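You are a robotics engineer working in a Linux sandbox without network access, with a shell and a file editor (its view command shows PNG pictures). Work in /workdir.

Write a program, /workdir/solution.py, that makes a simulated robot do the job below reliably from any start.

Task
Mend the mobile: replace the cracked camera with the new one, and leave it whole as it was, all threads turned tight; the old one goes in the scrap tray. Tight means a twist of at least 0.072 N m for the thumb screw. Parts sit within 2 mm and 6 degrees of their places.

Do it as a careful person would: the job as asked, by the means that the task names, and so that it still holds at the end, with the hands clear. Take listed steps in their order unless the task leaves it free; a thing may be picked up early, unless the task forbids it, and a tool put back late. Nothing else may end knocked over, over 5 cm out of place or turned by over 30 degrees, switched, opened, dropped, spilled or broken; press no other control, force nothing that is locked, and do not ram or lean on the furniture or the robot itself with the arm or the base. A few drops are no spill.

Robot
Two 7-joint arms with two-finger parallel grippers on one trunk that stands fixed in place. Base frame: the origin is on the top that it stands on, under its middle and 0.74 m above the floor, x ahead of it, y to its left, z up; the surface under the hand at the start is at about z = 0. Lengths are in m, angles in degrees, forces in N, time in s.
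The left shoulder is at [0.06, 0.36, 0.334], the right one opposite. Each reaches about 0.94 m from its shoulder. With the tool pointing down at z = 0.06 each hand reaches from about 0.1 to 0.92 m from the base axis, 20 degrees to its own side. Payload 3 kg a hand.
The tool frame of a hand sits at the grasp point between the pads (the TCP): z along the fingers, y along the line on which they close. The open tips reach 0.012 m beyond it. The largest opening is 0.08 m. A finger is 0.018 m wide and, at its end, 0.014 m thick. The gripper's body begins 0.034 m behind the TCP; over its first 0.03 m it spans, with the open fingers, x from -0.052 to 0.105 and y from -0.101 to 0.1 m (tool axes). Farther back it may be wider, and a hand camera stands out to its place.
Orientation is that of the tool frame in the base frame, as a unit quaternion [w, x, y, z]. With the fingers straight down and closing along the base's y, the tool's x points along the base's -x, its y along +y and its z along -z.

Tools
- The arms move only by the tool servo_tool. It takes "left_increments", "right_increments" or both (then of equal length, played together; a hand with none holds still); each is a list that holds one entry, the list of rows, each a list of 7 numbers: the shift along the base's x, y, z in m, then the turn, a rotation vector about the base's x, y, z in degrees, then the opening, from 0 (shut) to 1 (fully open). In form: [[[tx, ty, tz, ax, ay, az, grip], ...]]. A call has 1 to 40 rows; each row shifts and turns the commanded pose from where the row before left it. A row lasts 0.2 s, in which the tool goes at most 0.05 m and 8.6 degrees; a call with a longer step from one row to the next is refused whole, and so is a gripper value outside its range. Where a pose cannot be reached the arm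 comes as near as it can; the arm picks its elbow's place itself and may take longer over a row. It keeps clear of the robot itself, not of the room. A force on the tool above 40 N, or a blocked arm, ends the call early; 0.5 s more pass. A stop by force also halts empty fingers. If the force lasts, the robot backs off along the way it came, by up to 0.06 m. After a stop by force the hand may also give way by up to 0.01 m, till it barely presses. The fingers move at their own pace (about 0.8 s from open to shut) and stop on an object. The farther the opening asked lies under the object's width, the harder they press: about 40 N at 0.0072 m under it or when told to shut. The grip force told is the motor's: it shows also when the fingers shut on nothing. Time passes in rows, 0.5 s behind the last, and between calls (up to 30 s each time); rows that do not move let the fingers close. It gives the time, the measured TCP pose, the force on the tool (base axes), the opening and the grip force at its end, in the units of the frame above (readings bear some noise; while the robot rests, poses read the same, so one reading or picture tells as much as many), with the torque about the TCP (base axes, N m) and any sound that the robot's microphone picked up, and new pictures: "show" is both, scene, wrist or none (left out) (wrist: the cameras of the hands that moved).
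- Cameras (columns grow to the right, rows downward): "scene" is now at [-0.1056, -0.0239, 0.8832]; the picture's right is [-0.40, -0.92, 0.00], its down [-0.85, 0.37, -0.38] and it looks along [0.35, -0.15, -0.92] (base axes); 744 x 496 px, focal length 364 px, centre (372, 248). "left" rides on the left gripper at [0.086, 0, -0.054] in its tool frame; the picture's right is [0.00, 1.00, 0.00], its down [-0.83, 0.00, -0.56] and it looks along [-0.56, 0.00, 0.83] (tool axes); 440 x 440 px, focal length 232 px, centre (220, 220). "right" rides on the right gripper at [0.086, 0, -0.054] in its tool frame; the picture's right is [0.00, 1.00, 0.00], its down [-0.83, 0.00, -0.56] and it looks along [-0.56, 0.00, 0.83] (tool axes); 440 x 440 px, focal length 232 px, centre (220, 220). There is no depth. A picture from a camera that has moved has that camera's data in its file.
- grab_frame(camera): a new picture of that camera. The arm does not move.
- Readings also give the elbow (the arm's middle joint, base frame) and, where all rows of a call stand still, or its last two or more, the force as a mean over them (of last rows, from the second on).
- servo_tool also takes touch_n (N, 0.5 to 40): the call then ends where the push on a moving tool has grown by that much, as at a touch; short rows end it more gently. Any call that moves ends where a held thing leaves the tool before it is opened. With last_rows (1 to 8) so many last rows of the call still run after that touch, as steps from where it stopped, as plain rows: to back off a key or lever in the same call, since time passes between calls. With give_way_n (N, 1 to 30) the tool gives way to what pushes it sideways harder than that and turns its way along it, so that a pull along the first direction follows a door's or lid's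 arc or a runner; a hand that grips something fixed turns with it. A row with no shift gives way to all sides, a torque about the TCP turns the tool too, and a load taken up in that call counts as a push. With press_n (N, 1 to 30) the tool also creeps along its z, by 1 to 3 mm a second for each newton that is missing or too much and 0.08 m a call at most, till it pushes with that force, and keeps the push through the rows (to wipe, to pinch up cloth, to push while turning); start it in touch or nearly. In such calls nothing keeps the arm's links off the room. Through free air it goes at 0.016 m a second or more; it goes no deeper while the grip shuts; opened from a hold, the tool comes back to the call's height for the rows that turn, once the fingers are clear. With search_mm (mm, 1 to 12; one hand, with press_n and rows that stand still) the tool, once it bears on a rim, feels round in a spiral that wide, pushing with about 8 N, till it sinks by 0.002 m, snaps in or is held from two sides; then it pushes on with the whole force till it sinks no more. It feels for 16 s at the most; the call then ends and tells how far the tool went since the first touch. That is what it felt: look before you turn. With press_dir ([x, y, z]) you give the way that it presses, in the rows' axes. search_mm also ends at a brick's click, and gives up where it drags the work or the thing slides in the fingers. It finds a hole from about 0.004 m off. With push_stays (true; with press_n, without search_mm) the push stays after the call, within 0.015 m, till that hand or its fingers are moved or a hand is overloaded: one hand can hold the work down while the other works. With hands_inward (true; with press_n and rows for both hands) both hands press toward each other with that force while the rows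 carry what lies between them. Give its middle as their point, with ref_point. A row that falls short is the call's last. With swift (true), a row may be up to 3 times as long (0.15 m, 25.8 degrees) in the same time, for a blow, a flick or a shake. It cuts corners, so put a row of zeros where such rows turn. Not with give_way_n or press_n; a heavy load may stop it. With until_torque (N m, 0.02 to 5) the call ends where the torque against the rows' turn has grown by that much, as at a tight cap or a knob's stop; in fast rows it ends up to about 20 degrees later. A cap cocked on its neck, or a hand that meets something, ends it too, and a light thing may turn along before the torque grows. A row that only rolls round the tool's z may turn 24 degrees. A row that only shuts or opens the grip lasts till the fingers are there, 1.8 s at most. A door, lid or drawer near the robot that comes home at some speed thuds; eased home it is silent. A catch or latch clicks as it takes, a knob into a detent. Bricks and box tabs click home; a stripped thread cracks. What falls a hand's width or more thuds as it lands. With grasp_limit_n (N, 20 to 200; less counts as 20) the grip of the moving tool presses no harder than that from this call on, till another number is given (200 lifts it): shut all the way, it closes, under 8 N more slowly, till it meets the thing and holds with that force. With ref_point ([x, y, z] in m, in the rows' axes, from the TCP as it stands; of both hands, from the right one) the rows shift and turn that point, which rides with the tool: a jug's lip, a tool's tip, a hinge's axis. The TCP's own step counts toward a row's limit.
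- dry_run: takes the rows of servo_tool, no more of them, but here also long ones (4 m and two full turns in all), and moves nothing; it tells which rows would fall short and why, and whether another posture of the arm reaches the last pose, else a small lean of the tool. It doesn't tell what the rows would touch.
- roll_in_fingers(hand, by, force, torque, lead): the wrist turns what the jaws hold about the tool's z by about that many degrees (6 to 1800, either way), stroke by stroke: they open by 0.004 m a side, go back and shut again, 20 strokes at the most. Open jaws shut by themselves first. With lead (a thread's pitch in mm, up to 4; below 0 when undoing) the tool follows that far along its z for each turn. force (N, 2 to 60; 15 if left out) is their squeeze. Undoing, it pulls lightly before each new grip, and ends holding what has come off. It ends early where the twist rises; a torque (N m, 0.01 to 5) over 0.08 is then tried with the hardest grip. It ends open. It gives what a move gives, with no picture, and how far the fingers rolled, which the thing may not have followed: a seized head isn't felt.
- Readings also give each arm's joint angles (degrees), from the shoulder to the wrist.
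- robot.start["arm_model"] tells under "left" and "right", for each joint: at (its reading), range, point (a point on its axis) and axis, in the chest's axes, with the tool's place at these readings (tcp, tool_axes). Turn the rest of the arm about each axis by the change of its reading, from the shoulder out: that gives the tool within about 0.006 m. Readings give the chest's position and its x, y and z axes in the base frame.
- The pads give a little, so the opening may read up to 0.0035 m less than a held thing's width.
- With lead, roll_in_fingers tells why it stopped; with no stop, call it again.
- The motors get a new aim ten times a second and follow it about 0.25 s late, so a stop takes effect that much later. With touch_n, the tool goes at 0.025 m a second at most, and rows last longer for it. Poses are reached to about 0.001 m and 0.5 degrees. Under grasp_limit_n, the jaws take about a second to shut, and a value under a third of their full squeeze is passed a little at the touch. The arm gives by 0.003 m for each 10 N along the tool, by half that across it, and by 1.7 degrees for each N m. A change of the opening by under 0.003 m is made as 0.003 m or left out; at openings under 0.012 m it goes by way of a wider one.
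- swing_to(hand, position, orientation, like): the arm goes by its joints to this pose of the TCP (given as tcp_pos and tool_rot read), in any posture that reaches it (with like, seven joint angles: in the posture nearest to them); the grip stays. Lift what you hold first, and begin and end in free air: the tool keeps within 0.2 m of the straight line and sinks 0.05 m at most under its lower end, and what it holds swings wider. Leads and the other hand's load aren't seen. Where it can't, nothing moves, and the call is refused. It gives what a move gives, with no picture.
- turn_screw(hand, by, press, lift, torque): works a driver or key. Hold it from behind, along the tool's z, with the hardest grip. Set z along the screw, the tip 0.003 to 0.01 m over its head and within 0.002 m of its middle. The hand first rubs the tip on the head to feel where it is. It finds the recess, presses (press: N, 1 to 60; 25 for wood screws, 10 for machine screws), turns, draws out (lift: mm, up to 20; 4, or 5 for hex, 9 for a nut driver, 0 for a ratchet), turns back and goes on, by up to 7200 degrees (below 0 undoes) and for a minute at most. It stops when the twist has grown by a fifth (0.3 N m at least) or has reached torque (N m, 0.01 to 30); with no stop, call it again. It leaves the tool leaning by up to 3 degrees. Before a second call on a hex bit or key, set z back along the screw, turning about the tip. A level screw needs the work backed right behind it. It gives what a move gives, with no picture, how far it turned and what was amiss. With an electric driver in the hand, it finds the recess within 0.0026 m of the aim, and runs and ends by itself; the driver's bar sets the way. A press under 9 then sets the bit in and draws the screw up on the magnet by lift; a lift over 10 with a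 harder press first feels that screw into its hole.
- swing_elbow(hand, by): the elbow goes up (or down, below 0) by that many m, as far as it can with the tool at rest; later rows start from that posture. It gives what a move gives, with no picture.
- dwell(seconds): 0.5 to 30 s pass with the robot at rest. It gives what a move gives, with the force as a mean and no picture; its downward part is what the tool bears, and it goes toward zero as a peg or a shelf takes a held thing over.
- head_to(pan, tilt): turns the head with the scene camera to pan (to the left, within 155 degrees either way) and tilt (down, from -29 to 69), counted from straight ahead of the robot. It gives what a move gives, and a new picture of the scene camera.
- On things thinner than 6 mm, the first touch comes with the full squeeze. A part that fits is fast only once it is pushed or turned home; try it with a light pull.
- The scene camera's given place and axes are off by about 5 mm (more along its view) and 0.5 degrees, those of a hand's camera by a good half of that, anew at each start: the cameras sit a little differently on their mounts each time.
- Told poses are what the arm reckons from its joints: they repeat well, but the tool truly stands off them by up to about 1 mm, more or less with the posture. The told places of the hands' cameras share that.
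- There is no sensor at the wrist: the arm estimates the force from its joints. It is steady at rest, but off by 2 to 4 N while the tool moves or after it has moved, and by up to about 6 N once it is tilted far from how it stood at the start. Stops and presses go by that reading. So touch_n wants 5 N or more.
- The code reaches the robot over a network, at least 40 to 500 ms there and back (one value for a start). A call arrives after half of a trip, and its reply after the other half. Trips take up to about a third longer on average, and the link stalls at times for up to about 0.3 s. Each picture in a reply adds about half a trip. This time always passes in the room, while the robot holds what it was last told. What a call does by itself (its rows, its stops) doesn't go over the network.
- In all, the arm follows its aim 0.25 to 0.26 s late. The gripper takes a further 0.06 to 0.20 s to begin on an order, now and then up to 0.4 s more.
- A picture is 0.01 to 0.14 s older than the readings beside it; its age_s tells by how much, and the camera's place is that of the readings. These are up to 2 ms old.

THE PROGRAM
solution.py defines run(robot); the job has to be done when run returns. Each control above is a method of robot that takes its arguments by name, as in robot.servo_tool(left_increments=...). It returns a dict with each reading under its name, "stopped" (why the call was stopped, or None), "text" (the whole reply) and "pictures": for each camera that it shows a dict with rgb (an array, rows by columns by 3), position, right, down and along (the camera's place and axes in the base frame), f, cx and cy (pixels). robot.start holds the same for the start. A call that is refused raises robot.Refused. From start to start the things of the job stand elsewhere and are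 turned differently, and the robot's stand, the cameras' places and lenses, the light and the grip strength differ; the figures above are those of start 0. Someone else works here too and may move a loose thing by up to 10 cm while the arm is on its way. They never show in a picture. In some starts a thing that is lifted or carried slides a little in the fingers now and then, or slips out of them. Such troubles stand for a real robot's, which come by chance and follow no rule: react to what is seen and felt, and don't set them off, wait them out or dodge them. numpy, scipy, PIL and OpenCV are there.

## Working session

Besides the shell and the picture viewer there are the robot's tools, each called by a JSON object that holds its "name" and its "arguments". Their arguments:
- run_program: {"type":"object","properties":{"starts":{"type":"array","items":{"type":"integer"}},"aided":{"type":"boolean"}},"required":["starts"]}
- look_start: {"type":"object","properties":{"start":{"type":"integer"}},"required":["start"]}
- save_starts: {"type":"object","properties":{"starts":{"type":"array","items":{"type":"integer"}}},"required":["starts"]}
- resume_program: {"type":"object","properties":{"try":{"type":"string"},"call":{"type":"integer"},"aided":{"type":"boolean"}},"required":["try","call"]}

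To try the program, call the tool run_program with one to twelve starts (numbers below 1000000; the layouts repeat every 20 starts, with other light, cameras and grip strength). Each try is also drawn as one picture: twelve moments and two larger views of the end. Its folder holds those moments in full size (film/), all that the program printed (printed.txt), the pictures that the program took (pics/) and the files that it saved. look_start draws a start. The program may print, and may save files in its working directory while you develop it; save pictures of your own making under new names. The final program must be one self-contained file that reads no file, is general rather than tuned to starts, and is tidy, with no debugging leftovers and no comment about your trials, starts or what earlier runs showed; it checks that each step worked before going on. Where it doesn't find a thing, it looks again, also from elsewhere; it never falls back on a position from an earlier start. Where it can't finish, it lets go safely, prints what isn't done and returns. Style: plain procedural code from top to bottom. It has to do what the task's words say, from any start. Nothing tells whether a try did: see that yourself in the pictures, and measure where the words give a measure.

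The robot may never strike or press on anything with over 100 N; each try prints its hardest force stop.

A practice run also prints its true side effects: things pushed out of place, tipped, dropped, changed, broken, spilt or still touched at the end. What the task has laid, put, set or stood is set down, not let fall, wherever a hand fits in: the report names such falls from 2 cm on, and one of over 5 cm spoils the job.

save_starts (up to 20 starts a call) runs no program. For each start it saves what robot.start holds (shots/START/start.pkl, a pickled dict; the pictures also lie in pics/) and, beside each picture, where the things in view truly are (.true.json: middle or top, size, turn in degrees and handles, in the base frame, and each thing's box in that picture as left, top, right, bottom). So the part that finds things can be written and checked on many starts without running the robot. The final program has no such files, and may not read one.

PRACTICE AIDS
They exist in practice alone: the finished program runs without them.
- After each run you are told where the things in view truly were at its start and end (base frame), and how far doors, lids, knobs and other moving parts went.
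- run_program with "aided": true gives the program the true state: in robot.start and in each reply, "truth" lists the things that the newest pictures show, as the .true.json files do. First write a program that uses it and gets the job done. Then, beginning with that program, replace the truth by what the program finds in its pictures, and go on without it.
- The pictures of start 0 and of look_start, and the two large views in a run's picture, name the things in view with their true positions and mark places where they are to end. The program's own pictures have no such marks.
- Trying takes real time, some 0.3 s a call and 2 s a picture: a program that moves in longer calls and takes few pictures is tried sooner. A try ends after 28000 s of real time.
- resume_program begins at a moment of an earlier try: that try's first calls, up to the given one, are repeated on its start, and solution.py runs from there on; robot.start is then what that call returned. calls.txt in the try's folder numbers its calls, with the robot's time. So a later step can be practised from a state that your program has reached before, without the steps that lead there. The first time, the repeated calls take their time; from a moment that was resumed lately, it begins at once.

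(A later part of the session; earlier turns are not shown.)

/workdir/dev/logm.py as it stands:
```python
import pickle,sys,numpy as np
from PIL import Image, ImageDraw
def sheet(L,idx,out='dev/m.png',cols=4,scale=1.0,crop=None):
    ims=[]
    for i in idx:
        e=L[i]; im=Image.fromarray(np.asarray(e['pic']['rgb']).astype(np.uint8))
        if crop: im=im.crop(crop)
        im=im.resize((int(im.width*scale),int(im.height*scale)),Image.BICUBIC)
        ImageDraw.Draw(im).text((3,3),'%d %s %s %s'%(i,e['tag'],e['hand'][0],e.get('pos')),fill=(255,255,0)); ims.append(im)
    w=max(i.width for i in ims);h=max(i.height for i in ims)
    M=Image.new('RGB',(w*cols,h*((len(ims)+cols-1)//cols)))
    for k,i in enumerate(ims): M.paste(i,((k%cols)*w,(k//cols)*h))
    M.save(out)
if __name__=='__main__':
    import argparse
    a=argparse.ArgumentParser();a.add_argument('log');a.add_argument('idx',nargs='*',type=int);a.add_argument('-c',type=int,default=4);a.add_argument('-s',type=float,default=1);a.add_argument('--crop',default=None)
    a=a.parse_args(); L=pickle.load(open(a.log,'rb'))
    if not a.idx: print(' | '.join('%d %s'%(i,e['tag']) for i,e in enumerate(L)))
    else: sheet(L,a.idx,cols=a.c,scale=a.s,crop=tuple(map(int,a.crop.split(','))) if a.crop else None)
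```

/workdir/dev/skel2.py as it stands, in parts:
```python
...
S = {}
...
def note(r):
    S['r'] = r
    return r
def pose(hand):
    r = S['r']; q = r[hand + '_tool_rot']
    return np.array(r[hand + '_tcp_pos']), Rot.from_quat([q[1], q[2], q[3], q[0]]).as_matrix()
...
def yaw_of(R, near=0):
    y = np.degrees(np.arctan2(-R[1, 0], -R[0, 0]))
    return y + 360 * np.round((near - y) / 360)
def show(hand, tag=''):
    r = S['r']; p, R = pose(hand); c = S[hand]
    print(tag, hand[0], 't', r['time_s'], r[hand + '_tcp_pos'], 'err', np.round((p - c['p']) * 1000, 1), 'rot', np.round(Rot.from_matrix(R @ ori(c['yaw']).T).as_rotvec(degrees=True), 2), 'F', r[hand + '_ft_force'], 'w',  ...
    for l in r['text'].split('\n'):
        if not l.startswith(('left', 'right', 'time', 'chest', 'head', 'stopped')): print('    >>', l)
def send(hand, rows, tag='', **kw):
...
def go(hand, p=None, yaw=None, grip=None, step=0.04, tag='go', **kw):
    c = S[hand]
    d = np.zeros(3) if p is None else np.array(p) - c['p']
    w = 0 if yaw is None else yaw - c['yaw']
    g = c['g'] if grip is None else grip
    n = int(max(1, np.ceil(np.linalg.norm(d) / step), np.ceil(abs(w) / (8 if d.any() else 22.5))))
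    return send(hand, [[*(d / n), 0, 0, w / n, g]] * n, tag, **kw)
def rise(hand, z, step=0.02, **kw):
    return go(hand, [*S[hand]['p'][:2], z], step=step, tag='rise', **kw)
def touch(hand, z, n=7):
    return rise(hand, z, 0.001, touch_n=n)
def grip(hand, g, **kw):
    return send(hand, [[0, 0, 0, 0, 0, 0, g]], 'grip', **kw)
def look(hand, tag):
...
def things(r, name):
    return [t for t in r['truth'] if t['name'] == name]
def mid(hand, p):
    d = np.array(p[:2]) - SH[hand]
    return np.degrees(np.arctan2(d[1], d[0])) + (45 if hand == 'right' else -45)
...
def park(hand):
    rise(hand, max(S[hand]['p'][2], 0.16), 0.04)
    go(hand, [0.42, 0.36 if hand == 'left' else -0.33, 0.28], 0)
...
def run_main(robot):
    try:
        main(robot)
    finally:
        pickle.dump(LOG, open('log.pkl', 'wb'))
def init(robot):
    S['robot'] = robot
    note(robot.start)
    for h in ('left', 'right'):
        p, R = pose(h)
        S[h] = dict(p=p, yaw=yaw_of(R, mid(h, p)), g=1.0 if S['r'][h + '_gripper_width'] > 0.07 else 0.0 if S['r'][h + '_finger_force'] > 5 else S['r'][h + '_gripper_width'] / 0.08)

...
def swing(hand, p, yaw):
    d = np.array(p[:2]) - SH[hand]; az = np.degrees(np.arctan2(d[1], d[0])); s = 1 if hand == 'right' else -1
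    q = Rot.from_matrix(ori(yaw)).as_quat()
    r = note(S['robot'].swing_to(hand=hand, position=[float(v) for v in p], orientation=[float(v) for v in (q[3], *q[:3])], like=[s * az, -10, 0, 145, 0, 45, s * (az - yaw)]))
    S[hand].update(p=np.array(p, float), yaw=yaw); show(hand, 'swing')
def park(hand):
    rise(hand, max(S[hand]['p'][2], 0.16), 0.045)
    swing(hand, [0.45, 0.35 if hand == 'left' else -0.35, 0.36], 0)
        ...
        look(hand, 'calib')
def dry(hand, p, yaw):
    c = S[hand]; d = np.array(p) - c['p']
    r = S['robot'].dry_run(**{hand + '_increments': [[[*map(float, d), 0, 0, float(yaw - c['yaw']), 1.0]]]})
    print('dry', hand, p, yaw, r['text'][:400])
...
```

```bash
cd /workdir && cat dev/skel.py | sed -n '85,260p' && python3 dev/logm.py runs/013_start0/log.pkl && ls runs/013_start0 && cat dev/t3.py | head -80
```

```text
    for h in ('left', 'right'):
        p, R = pose(h)
        S[h] = dict(p=p, yaw=yaw_of(R, mid(h, p)), g=1.0 if S['r'][h + '_gripper_width'] > 0.07 else 0.0 if S['r'][h + '_finger_force'] > 5 else S['r'][h + '_gripper_width'] / 0.08)
def main(robot):
    init(robot)
    t = things(robot.start, 'yellow back cover')[0]
    c = np.array(t['centre'][:2])
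    park('left'); park('right')
    r = note(robot.head_to(pan=0, tilt=66))
    LOG.append(dict(tag='scene', hand='scene', pic=r['pictures']['scene'], truth=r['truth']))
    S['cube'] = things(r, 'new camera')[0]; S['tray'] = things(r, 'scrap tray')[0]
    calib('left', c); park('left'); calib('right', c)
    h = 'right'
    for s, dy in ((1, 0.17), (-1, 0.13)):
        xy = c + [0, s * 0.0555]
        go(h, [*xy, 0.075], -10, 0.3); look(h, 'screw')
        rise(h, 0.0455, 0.01); look(h, 'screw low')
        for k in range(11):
            send(h, [[0, 0, 0, 0, 0, 0, 0]] + [[0, 0, 0.0007 / 16 * (k < 9), 0, 0, 22.5, 0]] * 10 + [[0, 0, 0, 0, 0, 0, 0.3]] + [[0, 0, 0, 0, 0, -22.5, 0.3]] * 10, 'undo', grasp_limit_n=200 if k == 0 else 20)
        go(h, yaw=0); look(h, 'screw undone')
        grip(h, 0, grasp_limit_n=25); look(h, 'screw gripped')
        rise(h, 0.064, 0.004); look(h, 'screw lifted')
        hole = c + [0.0955, dy]
        go(h, [*hole, 0.064]); look(h, 'over rest')
        rise(h, 0.042, 0.01); look(h, 'over rest low')
        touch(h, 0.026); grip(h, 0.3); look(h, 'parked'); rise(h, 0.075); look(h, 'rest')
    # cover
    go(h, [*c, 0.075], 90, 1.0); r = look(h, 'cover')
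    rise(h, 0.031, 0.01); look(h, 'cover low'); grip(h, 0, grasp_limit_n=25); look(h, 'cover gripped')
    rise(h, 0.055, 0.004); look(h, 'cover lifted')
    spot = c + [-0.01, 0.215]
    go(h, [*spot, 0.055]); look(h, 'cover carried')
    rise(h, 0.028, 0.01); touch(h, 0.018); grip(h, 1.0); rise(h, 0.075); look(h, 'cover parked')
    park(h)
    h = 'left'
    pocket = c + [0, -0.0333]
    go(h, [*pocket, 0.12], -90, 0.4); rise(h, 0.075); look(h, 'open')
    rise(h, 0.05); look(h, 'open low')
    rise(h, 0.0315, 0.01); look(h, 'old low'); grip(h, 0, grasp_limit_n=25); look(h, 'old gripped')
    rise(h, 0.048, 0.004); look(h, 'old lifted')
    rise(h, 0.06)
    ty = np.array(S['tray']['centre'][:2])
    go(h, [*ty, 0.06], -45); r = look(h, 'tray')
    t = things(r, 'scrap tray')
    if t: go(h, [*t[0]['centre'][:2], 0.06])
    rise(h, 0.032, 0.01); touch(h, 0.02); grip(h, 0.4); rise(h, 0.09); look(h, 'scrapped')
    q = np.array(S['cube']['centre'][:2])
    h2 = max(SH, key=lambda k: np.linalg.norm(q - SH[k]))
    if h2 != h: park(h)
    h = h2; s = 1 if h == 'right' else -1
    y = pick_yaw(S['cube']['yaw'], 90, s * (170 if q[0] < 0.22 else 90))
    go(h, [*q, 0.12], y, 0.45); r = look(h, 'cube high')
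    t = things(r, 'new camera')[0]; q = np.array(t['centre'][:2]); y = pick_yaw(t['yaw'], 90, y)
    go(h, [*q, 0.06], y); r = look(h, 'cube')
    t = things(r, 'new camera')[0]; q = np.array(t['centre'][:2]); y = pick_yaw(t['yaw'], 90, y)
    go(h, [*q, 0.045], y); look(h, 'cube low')
    rise(h, 0.0225, 0.01); look(h, 'cube between'); grip(h, 0, grasp_limit_n=25); look(h, 'cube gripped')
    rise(h, 0.06, 0.01); look(h, 'cube lifted')
    go(h, [*pocket, 0.06], s * 90); look(h, 'over pocket')
    rise(h, 0.047); look(h, 'over pocket low')
    rise(h, 0.038, 0.005); look(h, 'at pocket'); touch(h, 0.026); look(h, 'in pocket'); grip(h, 0.4); rise(h, 0.075); look(h, 'seated')
    if h != 'right': park(h)
    h = 'right'
    go(h, [*spot, 0.12], 90, 1.0); rise(h, 0.075); r = look(h, 'cover parked')
    t = things(r, 'yellow back cover')[0]; q = np.array(t['centre'][:2]); y = pick_yaw(t['yaw'], 180, 90)
    go(h, [*q, 0.05], y); rise(h, 0.022, 0.01); grip(h, 0, grasp_limit_n=25); look(h, 'cover gripped')
    rise(h, 0.06, 0.01); look(h, 'cover lifted')
    go(h, [*c, 0.06], 90); look(h, 'cover over phone')
    rise(h, 0.047, 0.01); touch(h, 0.025); look(h, 'cover on'); grip(h, 1.0); rise(h, 0.075); look(h, 'cover closed')
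    for s, dy in ((-1, 0.13), (1, 0.17)):
        hole = c + [0.0955, dy]
        go(h, [*hole, 0.075], 0, 0.3); look(h, 'rest')
        rise(h, 0.05); look(h, 'rest low')
        rise(h, 0.028, 0.01); look(h, 'rest between'); grip(h, 0, grasp_limit_n=25); look(h, 'screw gripped')
        rise(h, 0.064, 0.006); look(h, 'screw lifted')
        xy = c + [0, s * 0.0555]
        go(h, [*xy, 0.064]); look(h, 'over hole')
        go(h, yaw=215); look(h, 'over hole')
        rise(h, 0.058, 0.003); touch(h, 0.042); look(h, 'in hole')
        for k in range(12):
            send(h, [[0, 0, 0, 0, 0, 0, 0]] + [[0, 0, -0.0007 / 16 * (S[h]['p'][2] > 0.0457), 0, 0, -22.5, 0]] * 10 + [[0, 0, 0, 0, 0, 0, 0.3]] + [[0, 0, 0, 0, 0, 22.5, 0.3]] * 10, 'do up', grasp_limit_n=20)
            if k in (0, 1, 2, 5, 8, 9, 10, 11): look(h, 'turning')
        r = note(robot.roll_in_fingers(hand=h, by=90, force=20, torque=0.11, lead=0.7)); show(h, 'roll')
        p, R = pose(h); S[h].update(p=p, yaw=yaw_of(R, 150), g=0.3)
        look(h, 'tight')
        rise(h, 0.075); look(h, 'done')
    park(h)
def run(robot):
    run_main(robot)
0 scene | 1 high | 2 calib | 3 calib | 4 calib | 5 calib | 6 high | 7 calib | 8 calib | 9 calib | 10 calib | 11 screw | 12 screw low | 13 screw undone | 14 screw gripped | 15 screw lifted | 16 over rest | 17 over rest low | 18 parked | 19 rest | 20 screw | 21 screw low | 22 screw undone | 23 screw gripped | 24 screw lifted | 25 over rest | 26 over rest low | 27 parked | 28 rest | 29 cover | 30 cover low | 31 cover gripped | 32 cover lifted | 33 cover carried | 34 cover parked | 35 open | 36 open low | 37 old low | 38 old gripped | 39 old lifted | 40 tray | 41 scrapped | 42 cube high | 43 cube | 44 cube low | 45 cube between | 46 cube gripped | 47 cube lifted | 48 over pocket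 | 49 over pocket low | 50 at pocket | 51 in pocket | 52 seated | 53 cover parked | 54 cover gripped | 55 cover lifted | 56 cover over phone | 57 cover on | 58 cover closed | 59 rest | 60 rest low | 61 rest between | 62 screw gripped | 63 screw lifted | 64 over hole | 65 over hole | 66 in hole | 67 turning | 68 turning | 69 turning | 70 turning | 71 turning | 72 turning | 73 turning | 74 turning | 75 tight | 76 done | 77 rest | 78 rest low | 79 rest between | 80 screw gripped | 81 screw lifted | 82 over hole | 83 over hole | 84 in hole | 85 turning | 86 turning | 87 turning | 88 turning | 89 turning | 90 turning | 91 turning | 92 turning | 93 tight | 94 done
calls.txt
film
film.png
log.pkl
pics
printed.txt
solution.py
import sys,time; sys.path.insert(0,'dev')
import eng
from eng import *
np.set_printoptions(precision=2,suppress=True,linewidth=200)
D0=np.array([0.06601,0.02902,-0.040,0.008,0.0019,0.0218,0.033,0.0108])
M=cover_model(*D0)
J=np.stack([(cover_model(*(D0+1e-6*e))-M)/1e-6 for e in np.eye(8)])
for g in (1.0,1.6,2.2):
  eng.GAMMA=g; print('gamma',g)
  for run in ('013_start0','014_start20','014_start23','014_start28','014_start31'):
    L=load(run)
    t=[t for t in L[0]['truth'] if t['name']=='yellow back cover'][0]
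    for h in ('left','right'):
        vs=[mkview(e) for e in L if e['tag']=='calib' and e['hand']==h]
        p,m,e=calibrate(vs,M,np.array([*t['centre'][:2],0.032,0,0,-90]),False)
        F=[];Q=[]
        for v in vs:
            v['mount']=m; q,s,e=fit(v,red(v),M,p,range(6)); F.append(edges(v,red(v),M,q,1.5)); Q.append(q)
        u=np.array([1e-3]*3+[1]*3)
        def res(d):
            Md=M+np.tensordot(np.r_[0,d[:7]]*1e-3,J,1)
            return np.concatenate([misfit(v,Md,q+d[7+6*k:13+6*k]*u,f) for k,(v,q,f) in enumerate(zip(vs,Q,F))])
        r=least_squares(res,np.zeros(7+24),loss='soft_l1',f_scale=0.3)
        print(run[-2:],h[0],D0[1:]*1000+r.x[:7],'rms %.2f'%np.sqrt(np.mean(r.fun**2)),'in %.2f'%(len(r.fun)/4/len(M)),'dz',np.array([Q[k][2]*1000+r.x[9+6*k]-32 for k in range(4)]))
```

View /workdir/start0/pics/000_scene.png

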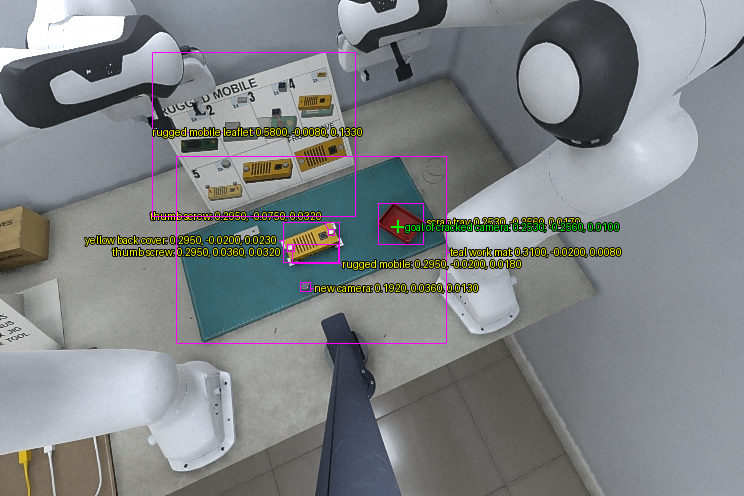

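```bash
cd /workdir && python3 dev/logm.py runs/013_start0/log.pkl 1 7 11 12 13 14 15 16 17 18 19 29 30 31 32 33 -c 4 -s 1 && cp dev/m.png dev/m2.png && python3 dev/logm.py runs/013_start0/log.pkl 34 35 36 38 39 40 41 42 44 46 47 48 49 51 52 56 -c 4 -s 1
```

```text
(no output)
```

View /workdir/dev/m2.png

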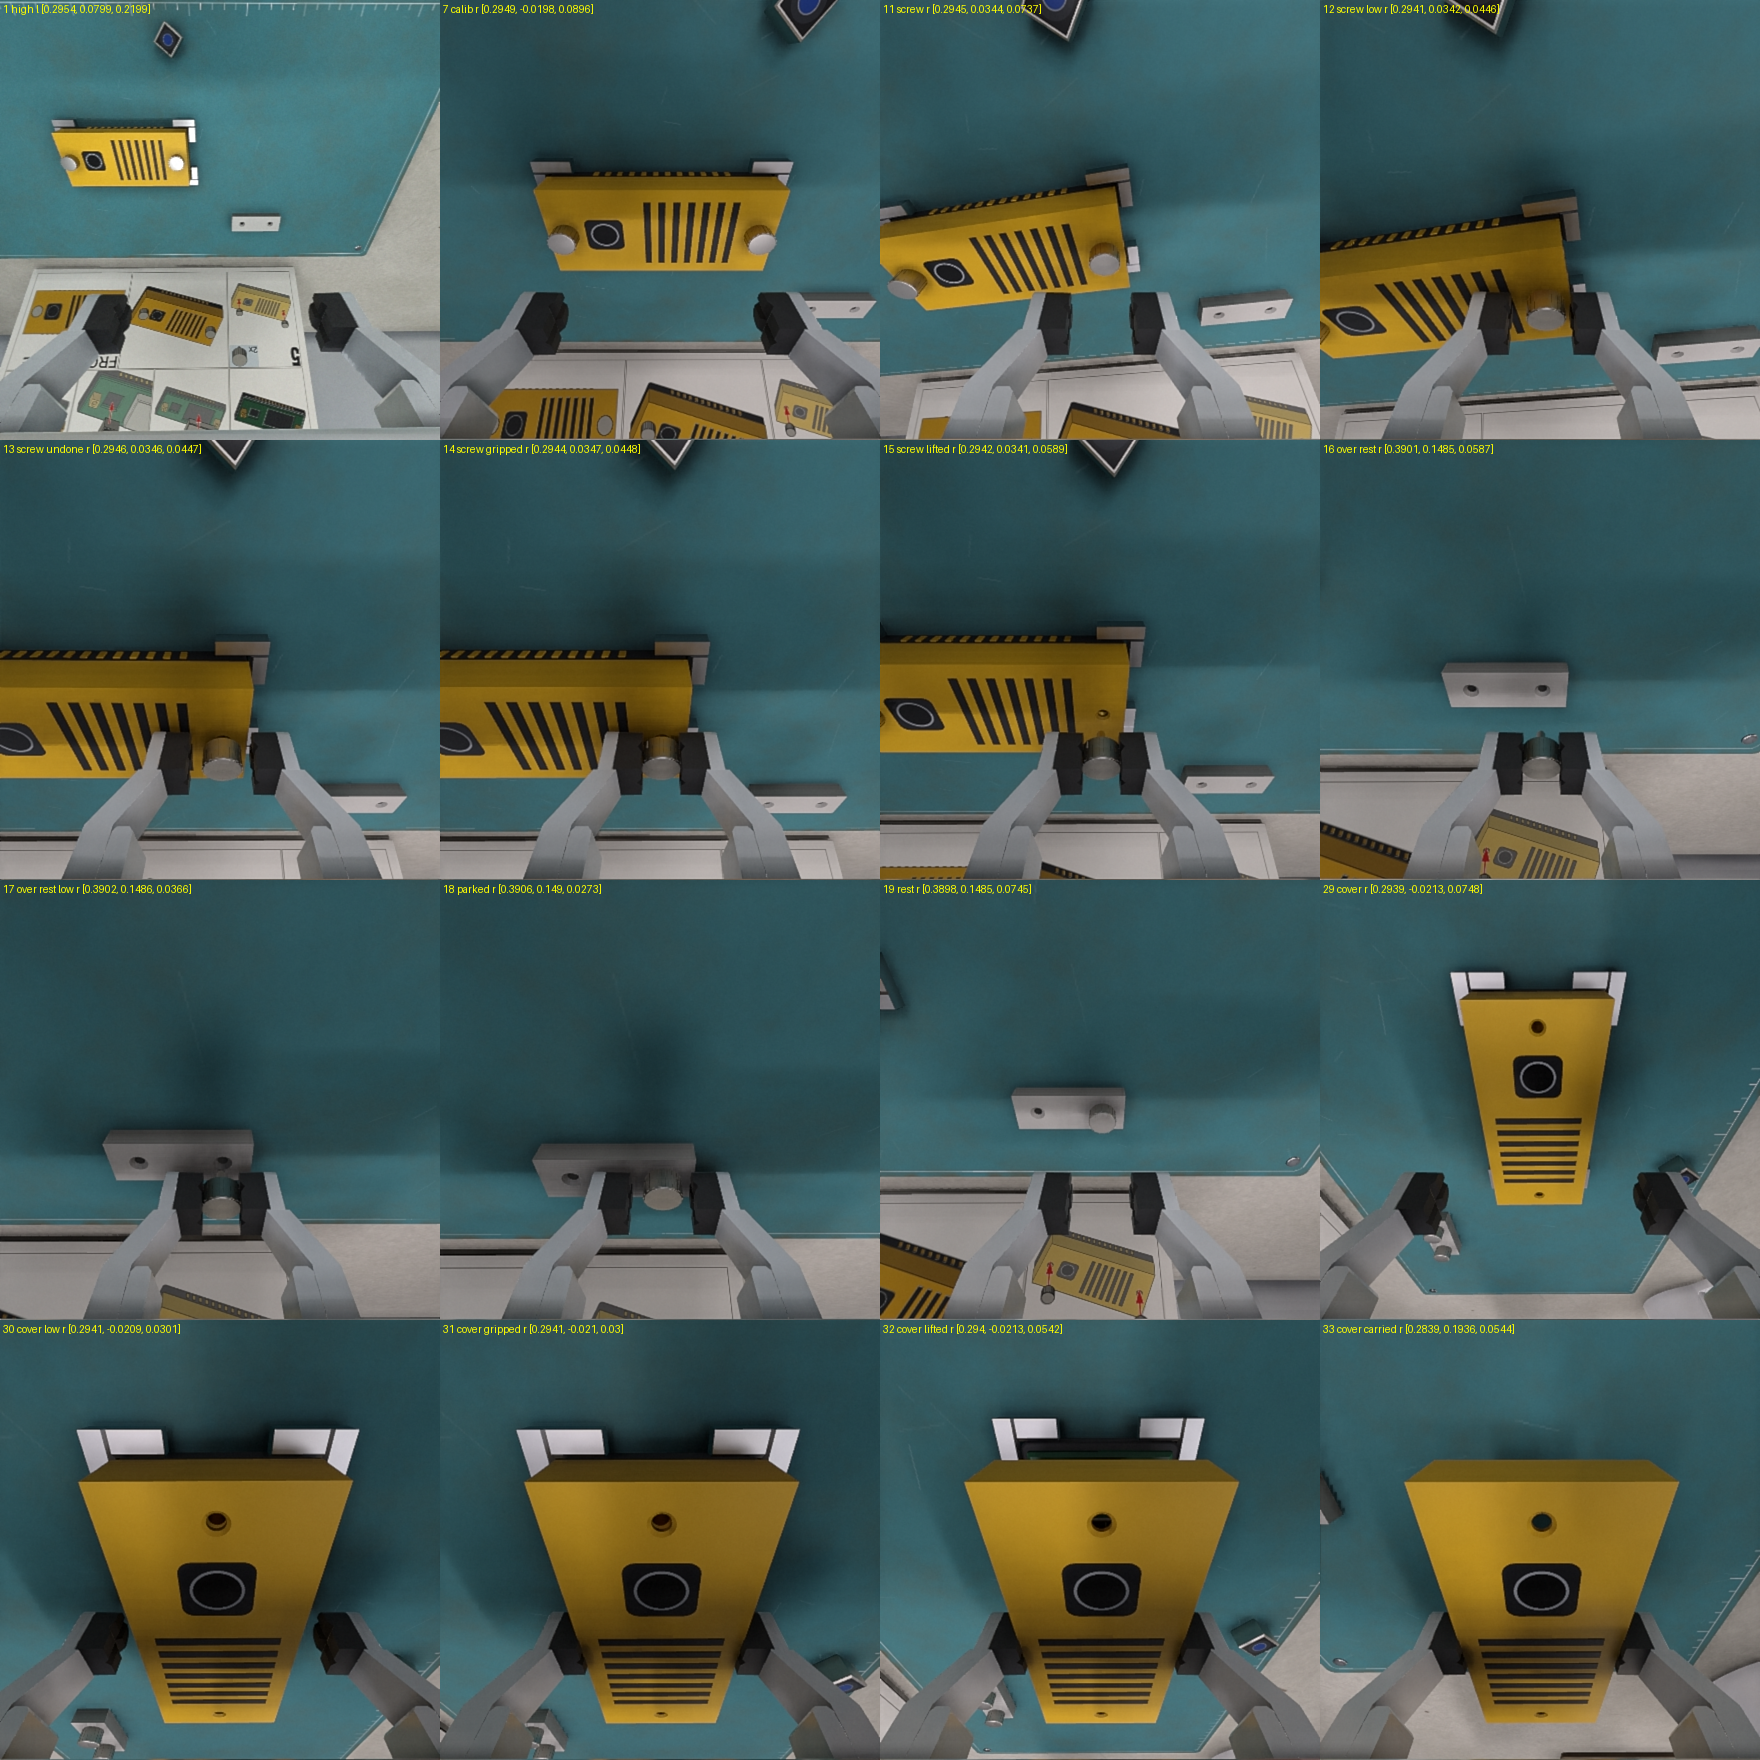

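View /workdir/dev/m.png

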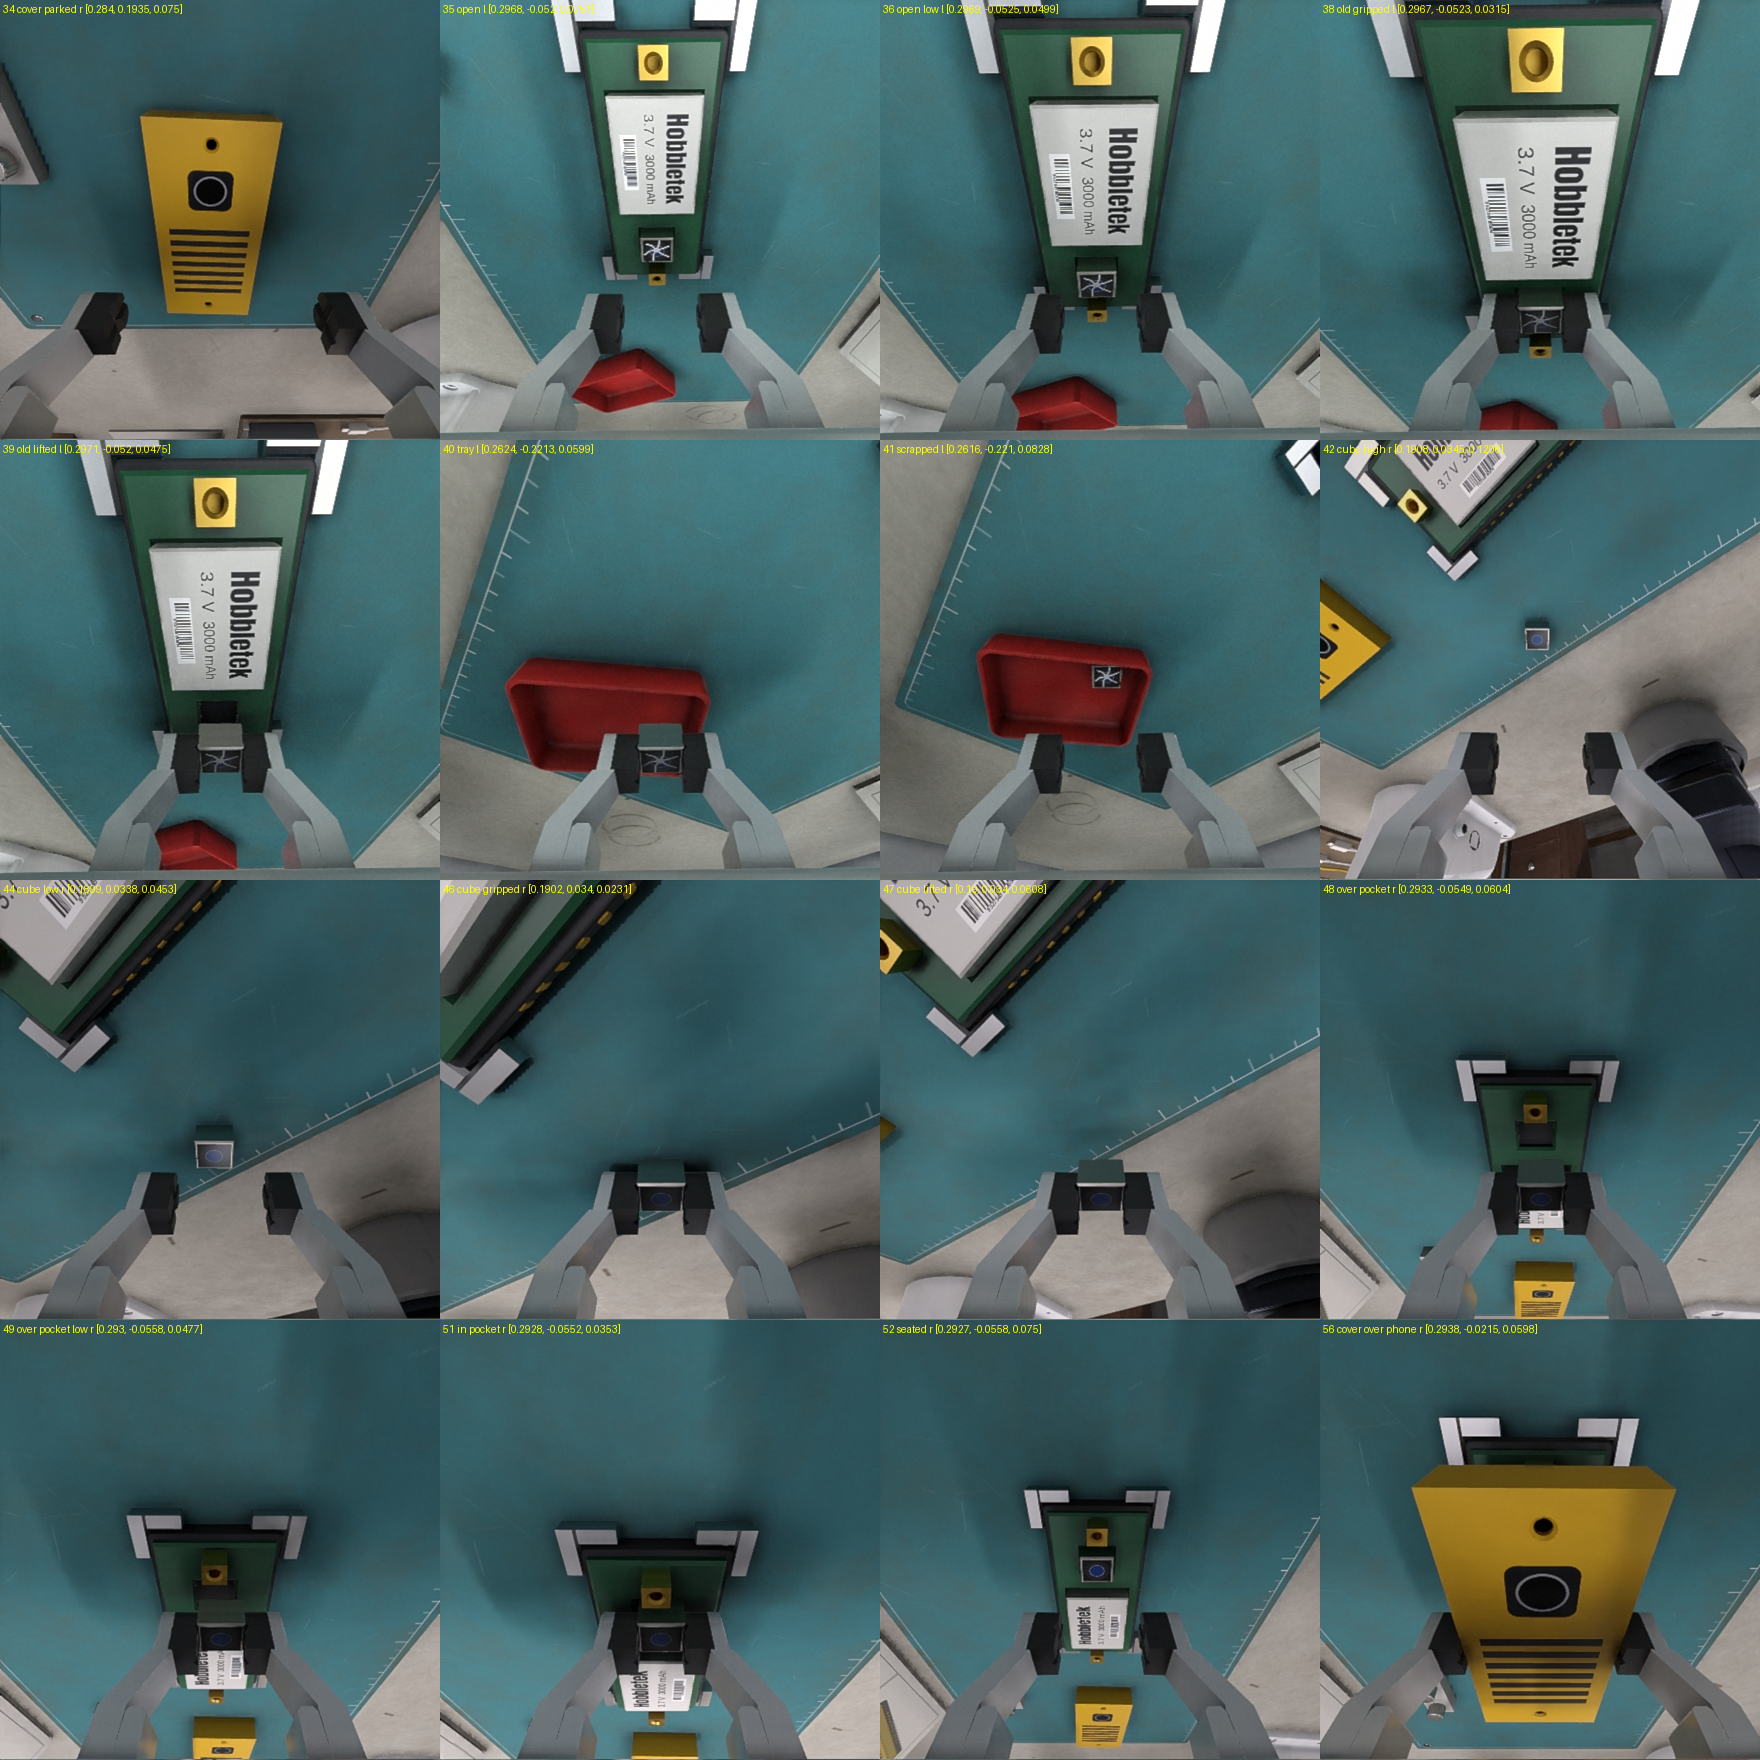

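```bash
cd /workdir && python3 - <<'EOF'
src = open('dev/skel2.py').read()
head = src[:src.index('def dry(')]
main = '''
def tell(r):
    for t in r['truth']:
        if t['name'] in ('thumb screw', 'yellow back cover', 'rugged mobile'):
            print('      ', t['name'], t['centre'], t['yaw'], t['tilt'], t['foot_top_z'])
def sync(h):
    p, R = pose(h); S[h].update(p=p, yaw=yaw_of(R, mid(h, p)))
def main(robot):
    init(robot)
    t = things(robot.start, 'yellow back cover')[0]
    c = np.array(t['centre'][:2])
    park('left'); park('right')
    h = 'right'
    swing(h, [*c, 0.15], 0)
    for s in (1, -1):
        xy = c + [0, s * 0.0555]
        m = round(mid(h, xy))
        go(h, [*xy, 0.075], m - 120, 0.3); r = look(h, 'screw'); tell(r)
        rise(h, 0.0455, 0.01)
        for k in range(11):
            send(h, [[0, 0, 0, 0, 0, 0, 0]] + [[0, 0, 0.0007 / 15 * (k < 9), 0, 0, 24, 0]] * 10 + [[0, 0, 0, 0, 0, 0, 0.3]] + [[0, 0, 0, 0, 0, -24, 0.3]] * 10, 'undo', grasp_limit_n=200 if k == 0 else 20)
        rise(h, 0.075); tell(look(h, 'screw undone'))
    go(h, [*c, 0.075], 90, 1.0); tell(look(h, 'cover'))
    rise(h, 0.031, 0.01); grip(h, 0, grasp_limit_n=25); tell(look(h, 'cover gripped'))
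    rise(h, 0.036, 0.001); tell(look(h, 'cover lifted'))
    rise(h, 0.042, 0.002); tell(look(h, 'cover lifted'))
    rise(h, 0.055, 0.004); tell(look(h, 'cover lifted'))
    spot = c + [-0.01, 0.215]
    go(h, [*spot, 0.055], step=0.02); tell(look(h, 'cover carried'))
    rise(h, 0.028, 0.01); touch(h, 0.018); grip(h, 1.0); rise(h, 0.075); tell(look(h, 'cover parked'))
    rise(h, 0.022, 0.01); grip(h, 0, grasp_limit_n=25); tell(look(h, 'cover gripped'))
    rise(h, 0.055, 0.005); tell(look(h, 'cover lifted'))
    go(h, [*c, 0.055], 90, step=0.02); tell(look(h, 'cover over phone'))
    rise(h, 0.047, 0.01); touch(h, 0.025); tell(look(h, 'cover on')); grip(h, 1.0); rise(h, 0.075); tell(look(h, 'cover closed'))
    for s in (-1, 1):
        xy = c + [0, s * 0.0555]
        m = round(mid(h, xy))
        go(h, [*xy, 0.075], m + 120, 0.3); tell(look(h, 'screw'))
        rise(h, 0.0485, 0.01)
        for k in range(7):
            send(h, [[0, 0, 0, 0, 0, 0, 0]] + [[0, 0, -0.0007 / 15, 0, 0, -24, 0]] * 10 + [[0, 0, 0, 0, 0, 0, 0.3]] + [[0, 0, 0, 0, 0, 24, 0.3]] * 10, 'do up', grasp_limit_n=20)
            if k in (0, 2, 6): tell(look(h, 'turning'))
        for k in range(2):
            r = note(robot.roll_in_fingers(hand=h, by=900, force=20, torque=0.12, lead=0.7)); show(h, 'roll'); print(r['text'][-400:])
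            sync(h); S[h]['g'] = 0.3
            tell(look(h, 'tight'))
        rise(h, 0.075); tell(look(h, 'done'))
    park(h)
def run(robot):
    run_main(robot)
'''
open('solution.py','w').write(head+main)
EOF
cp solution.py dev/skel3.py
```

```text
(no output)
```

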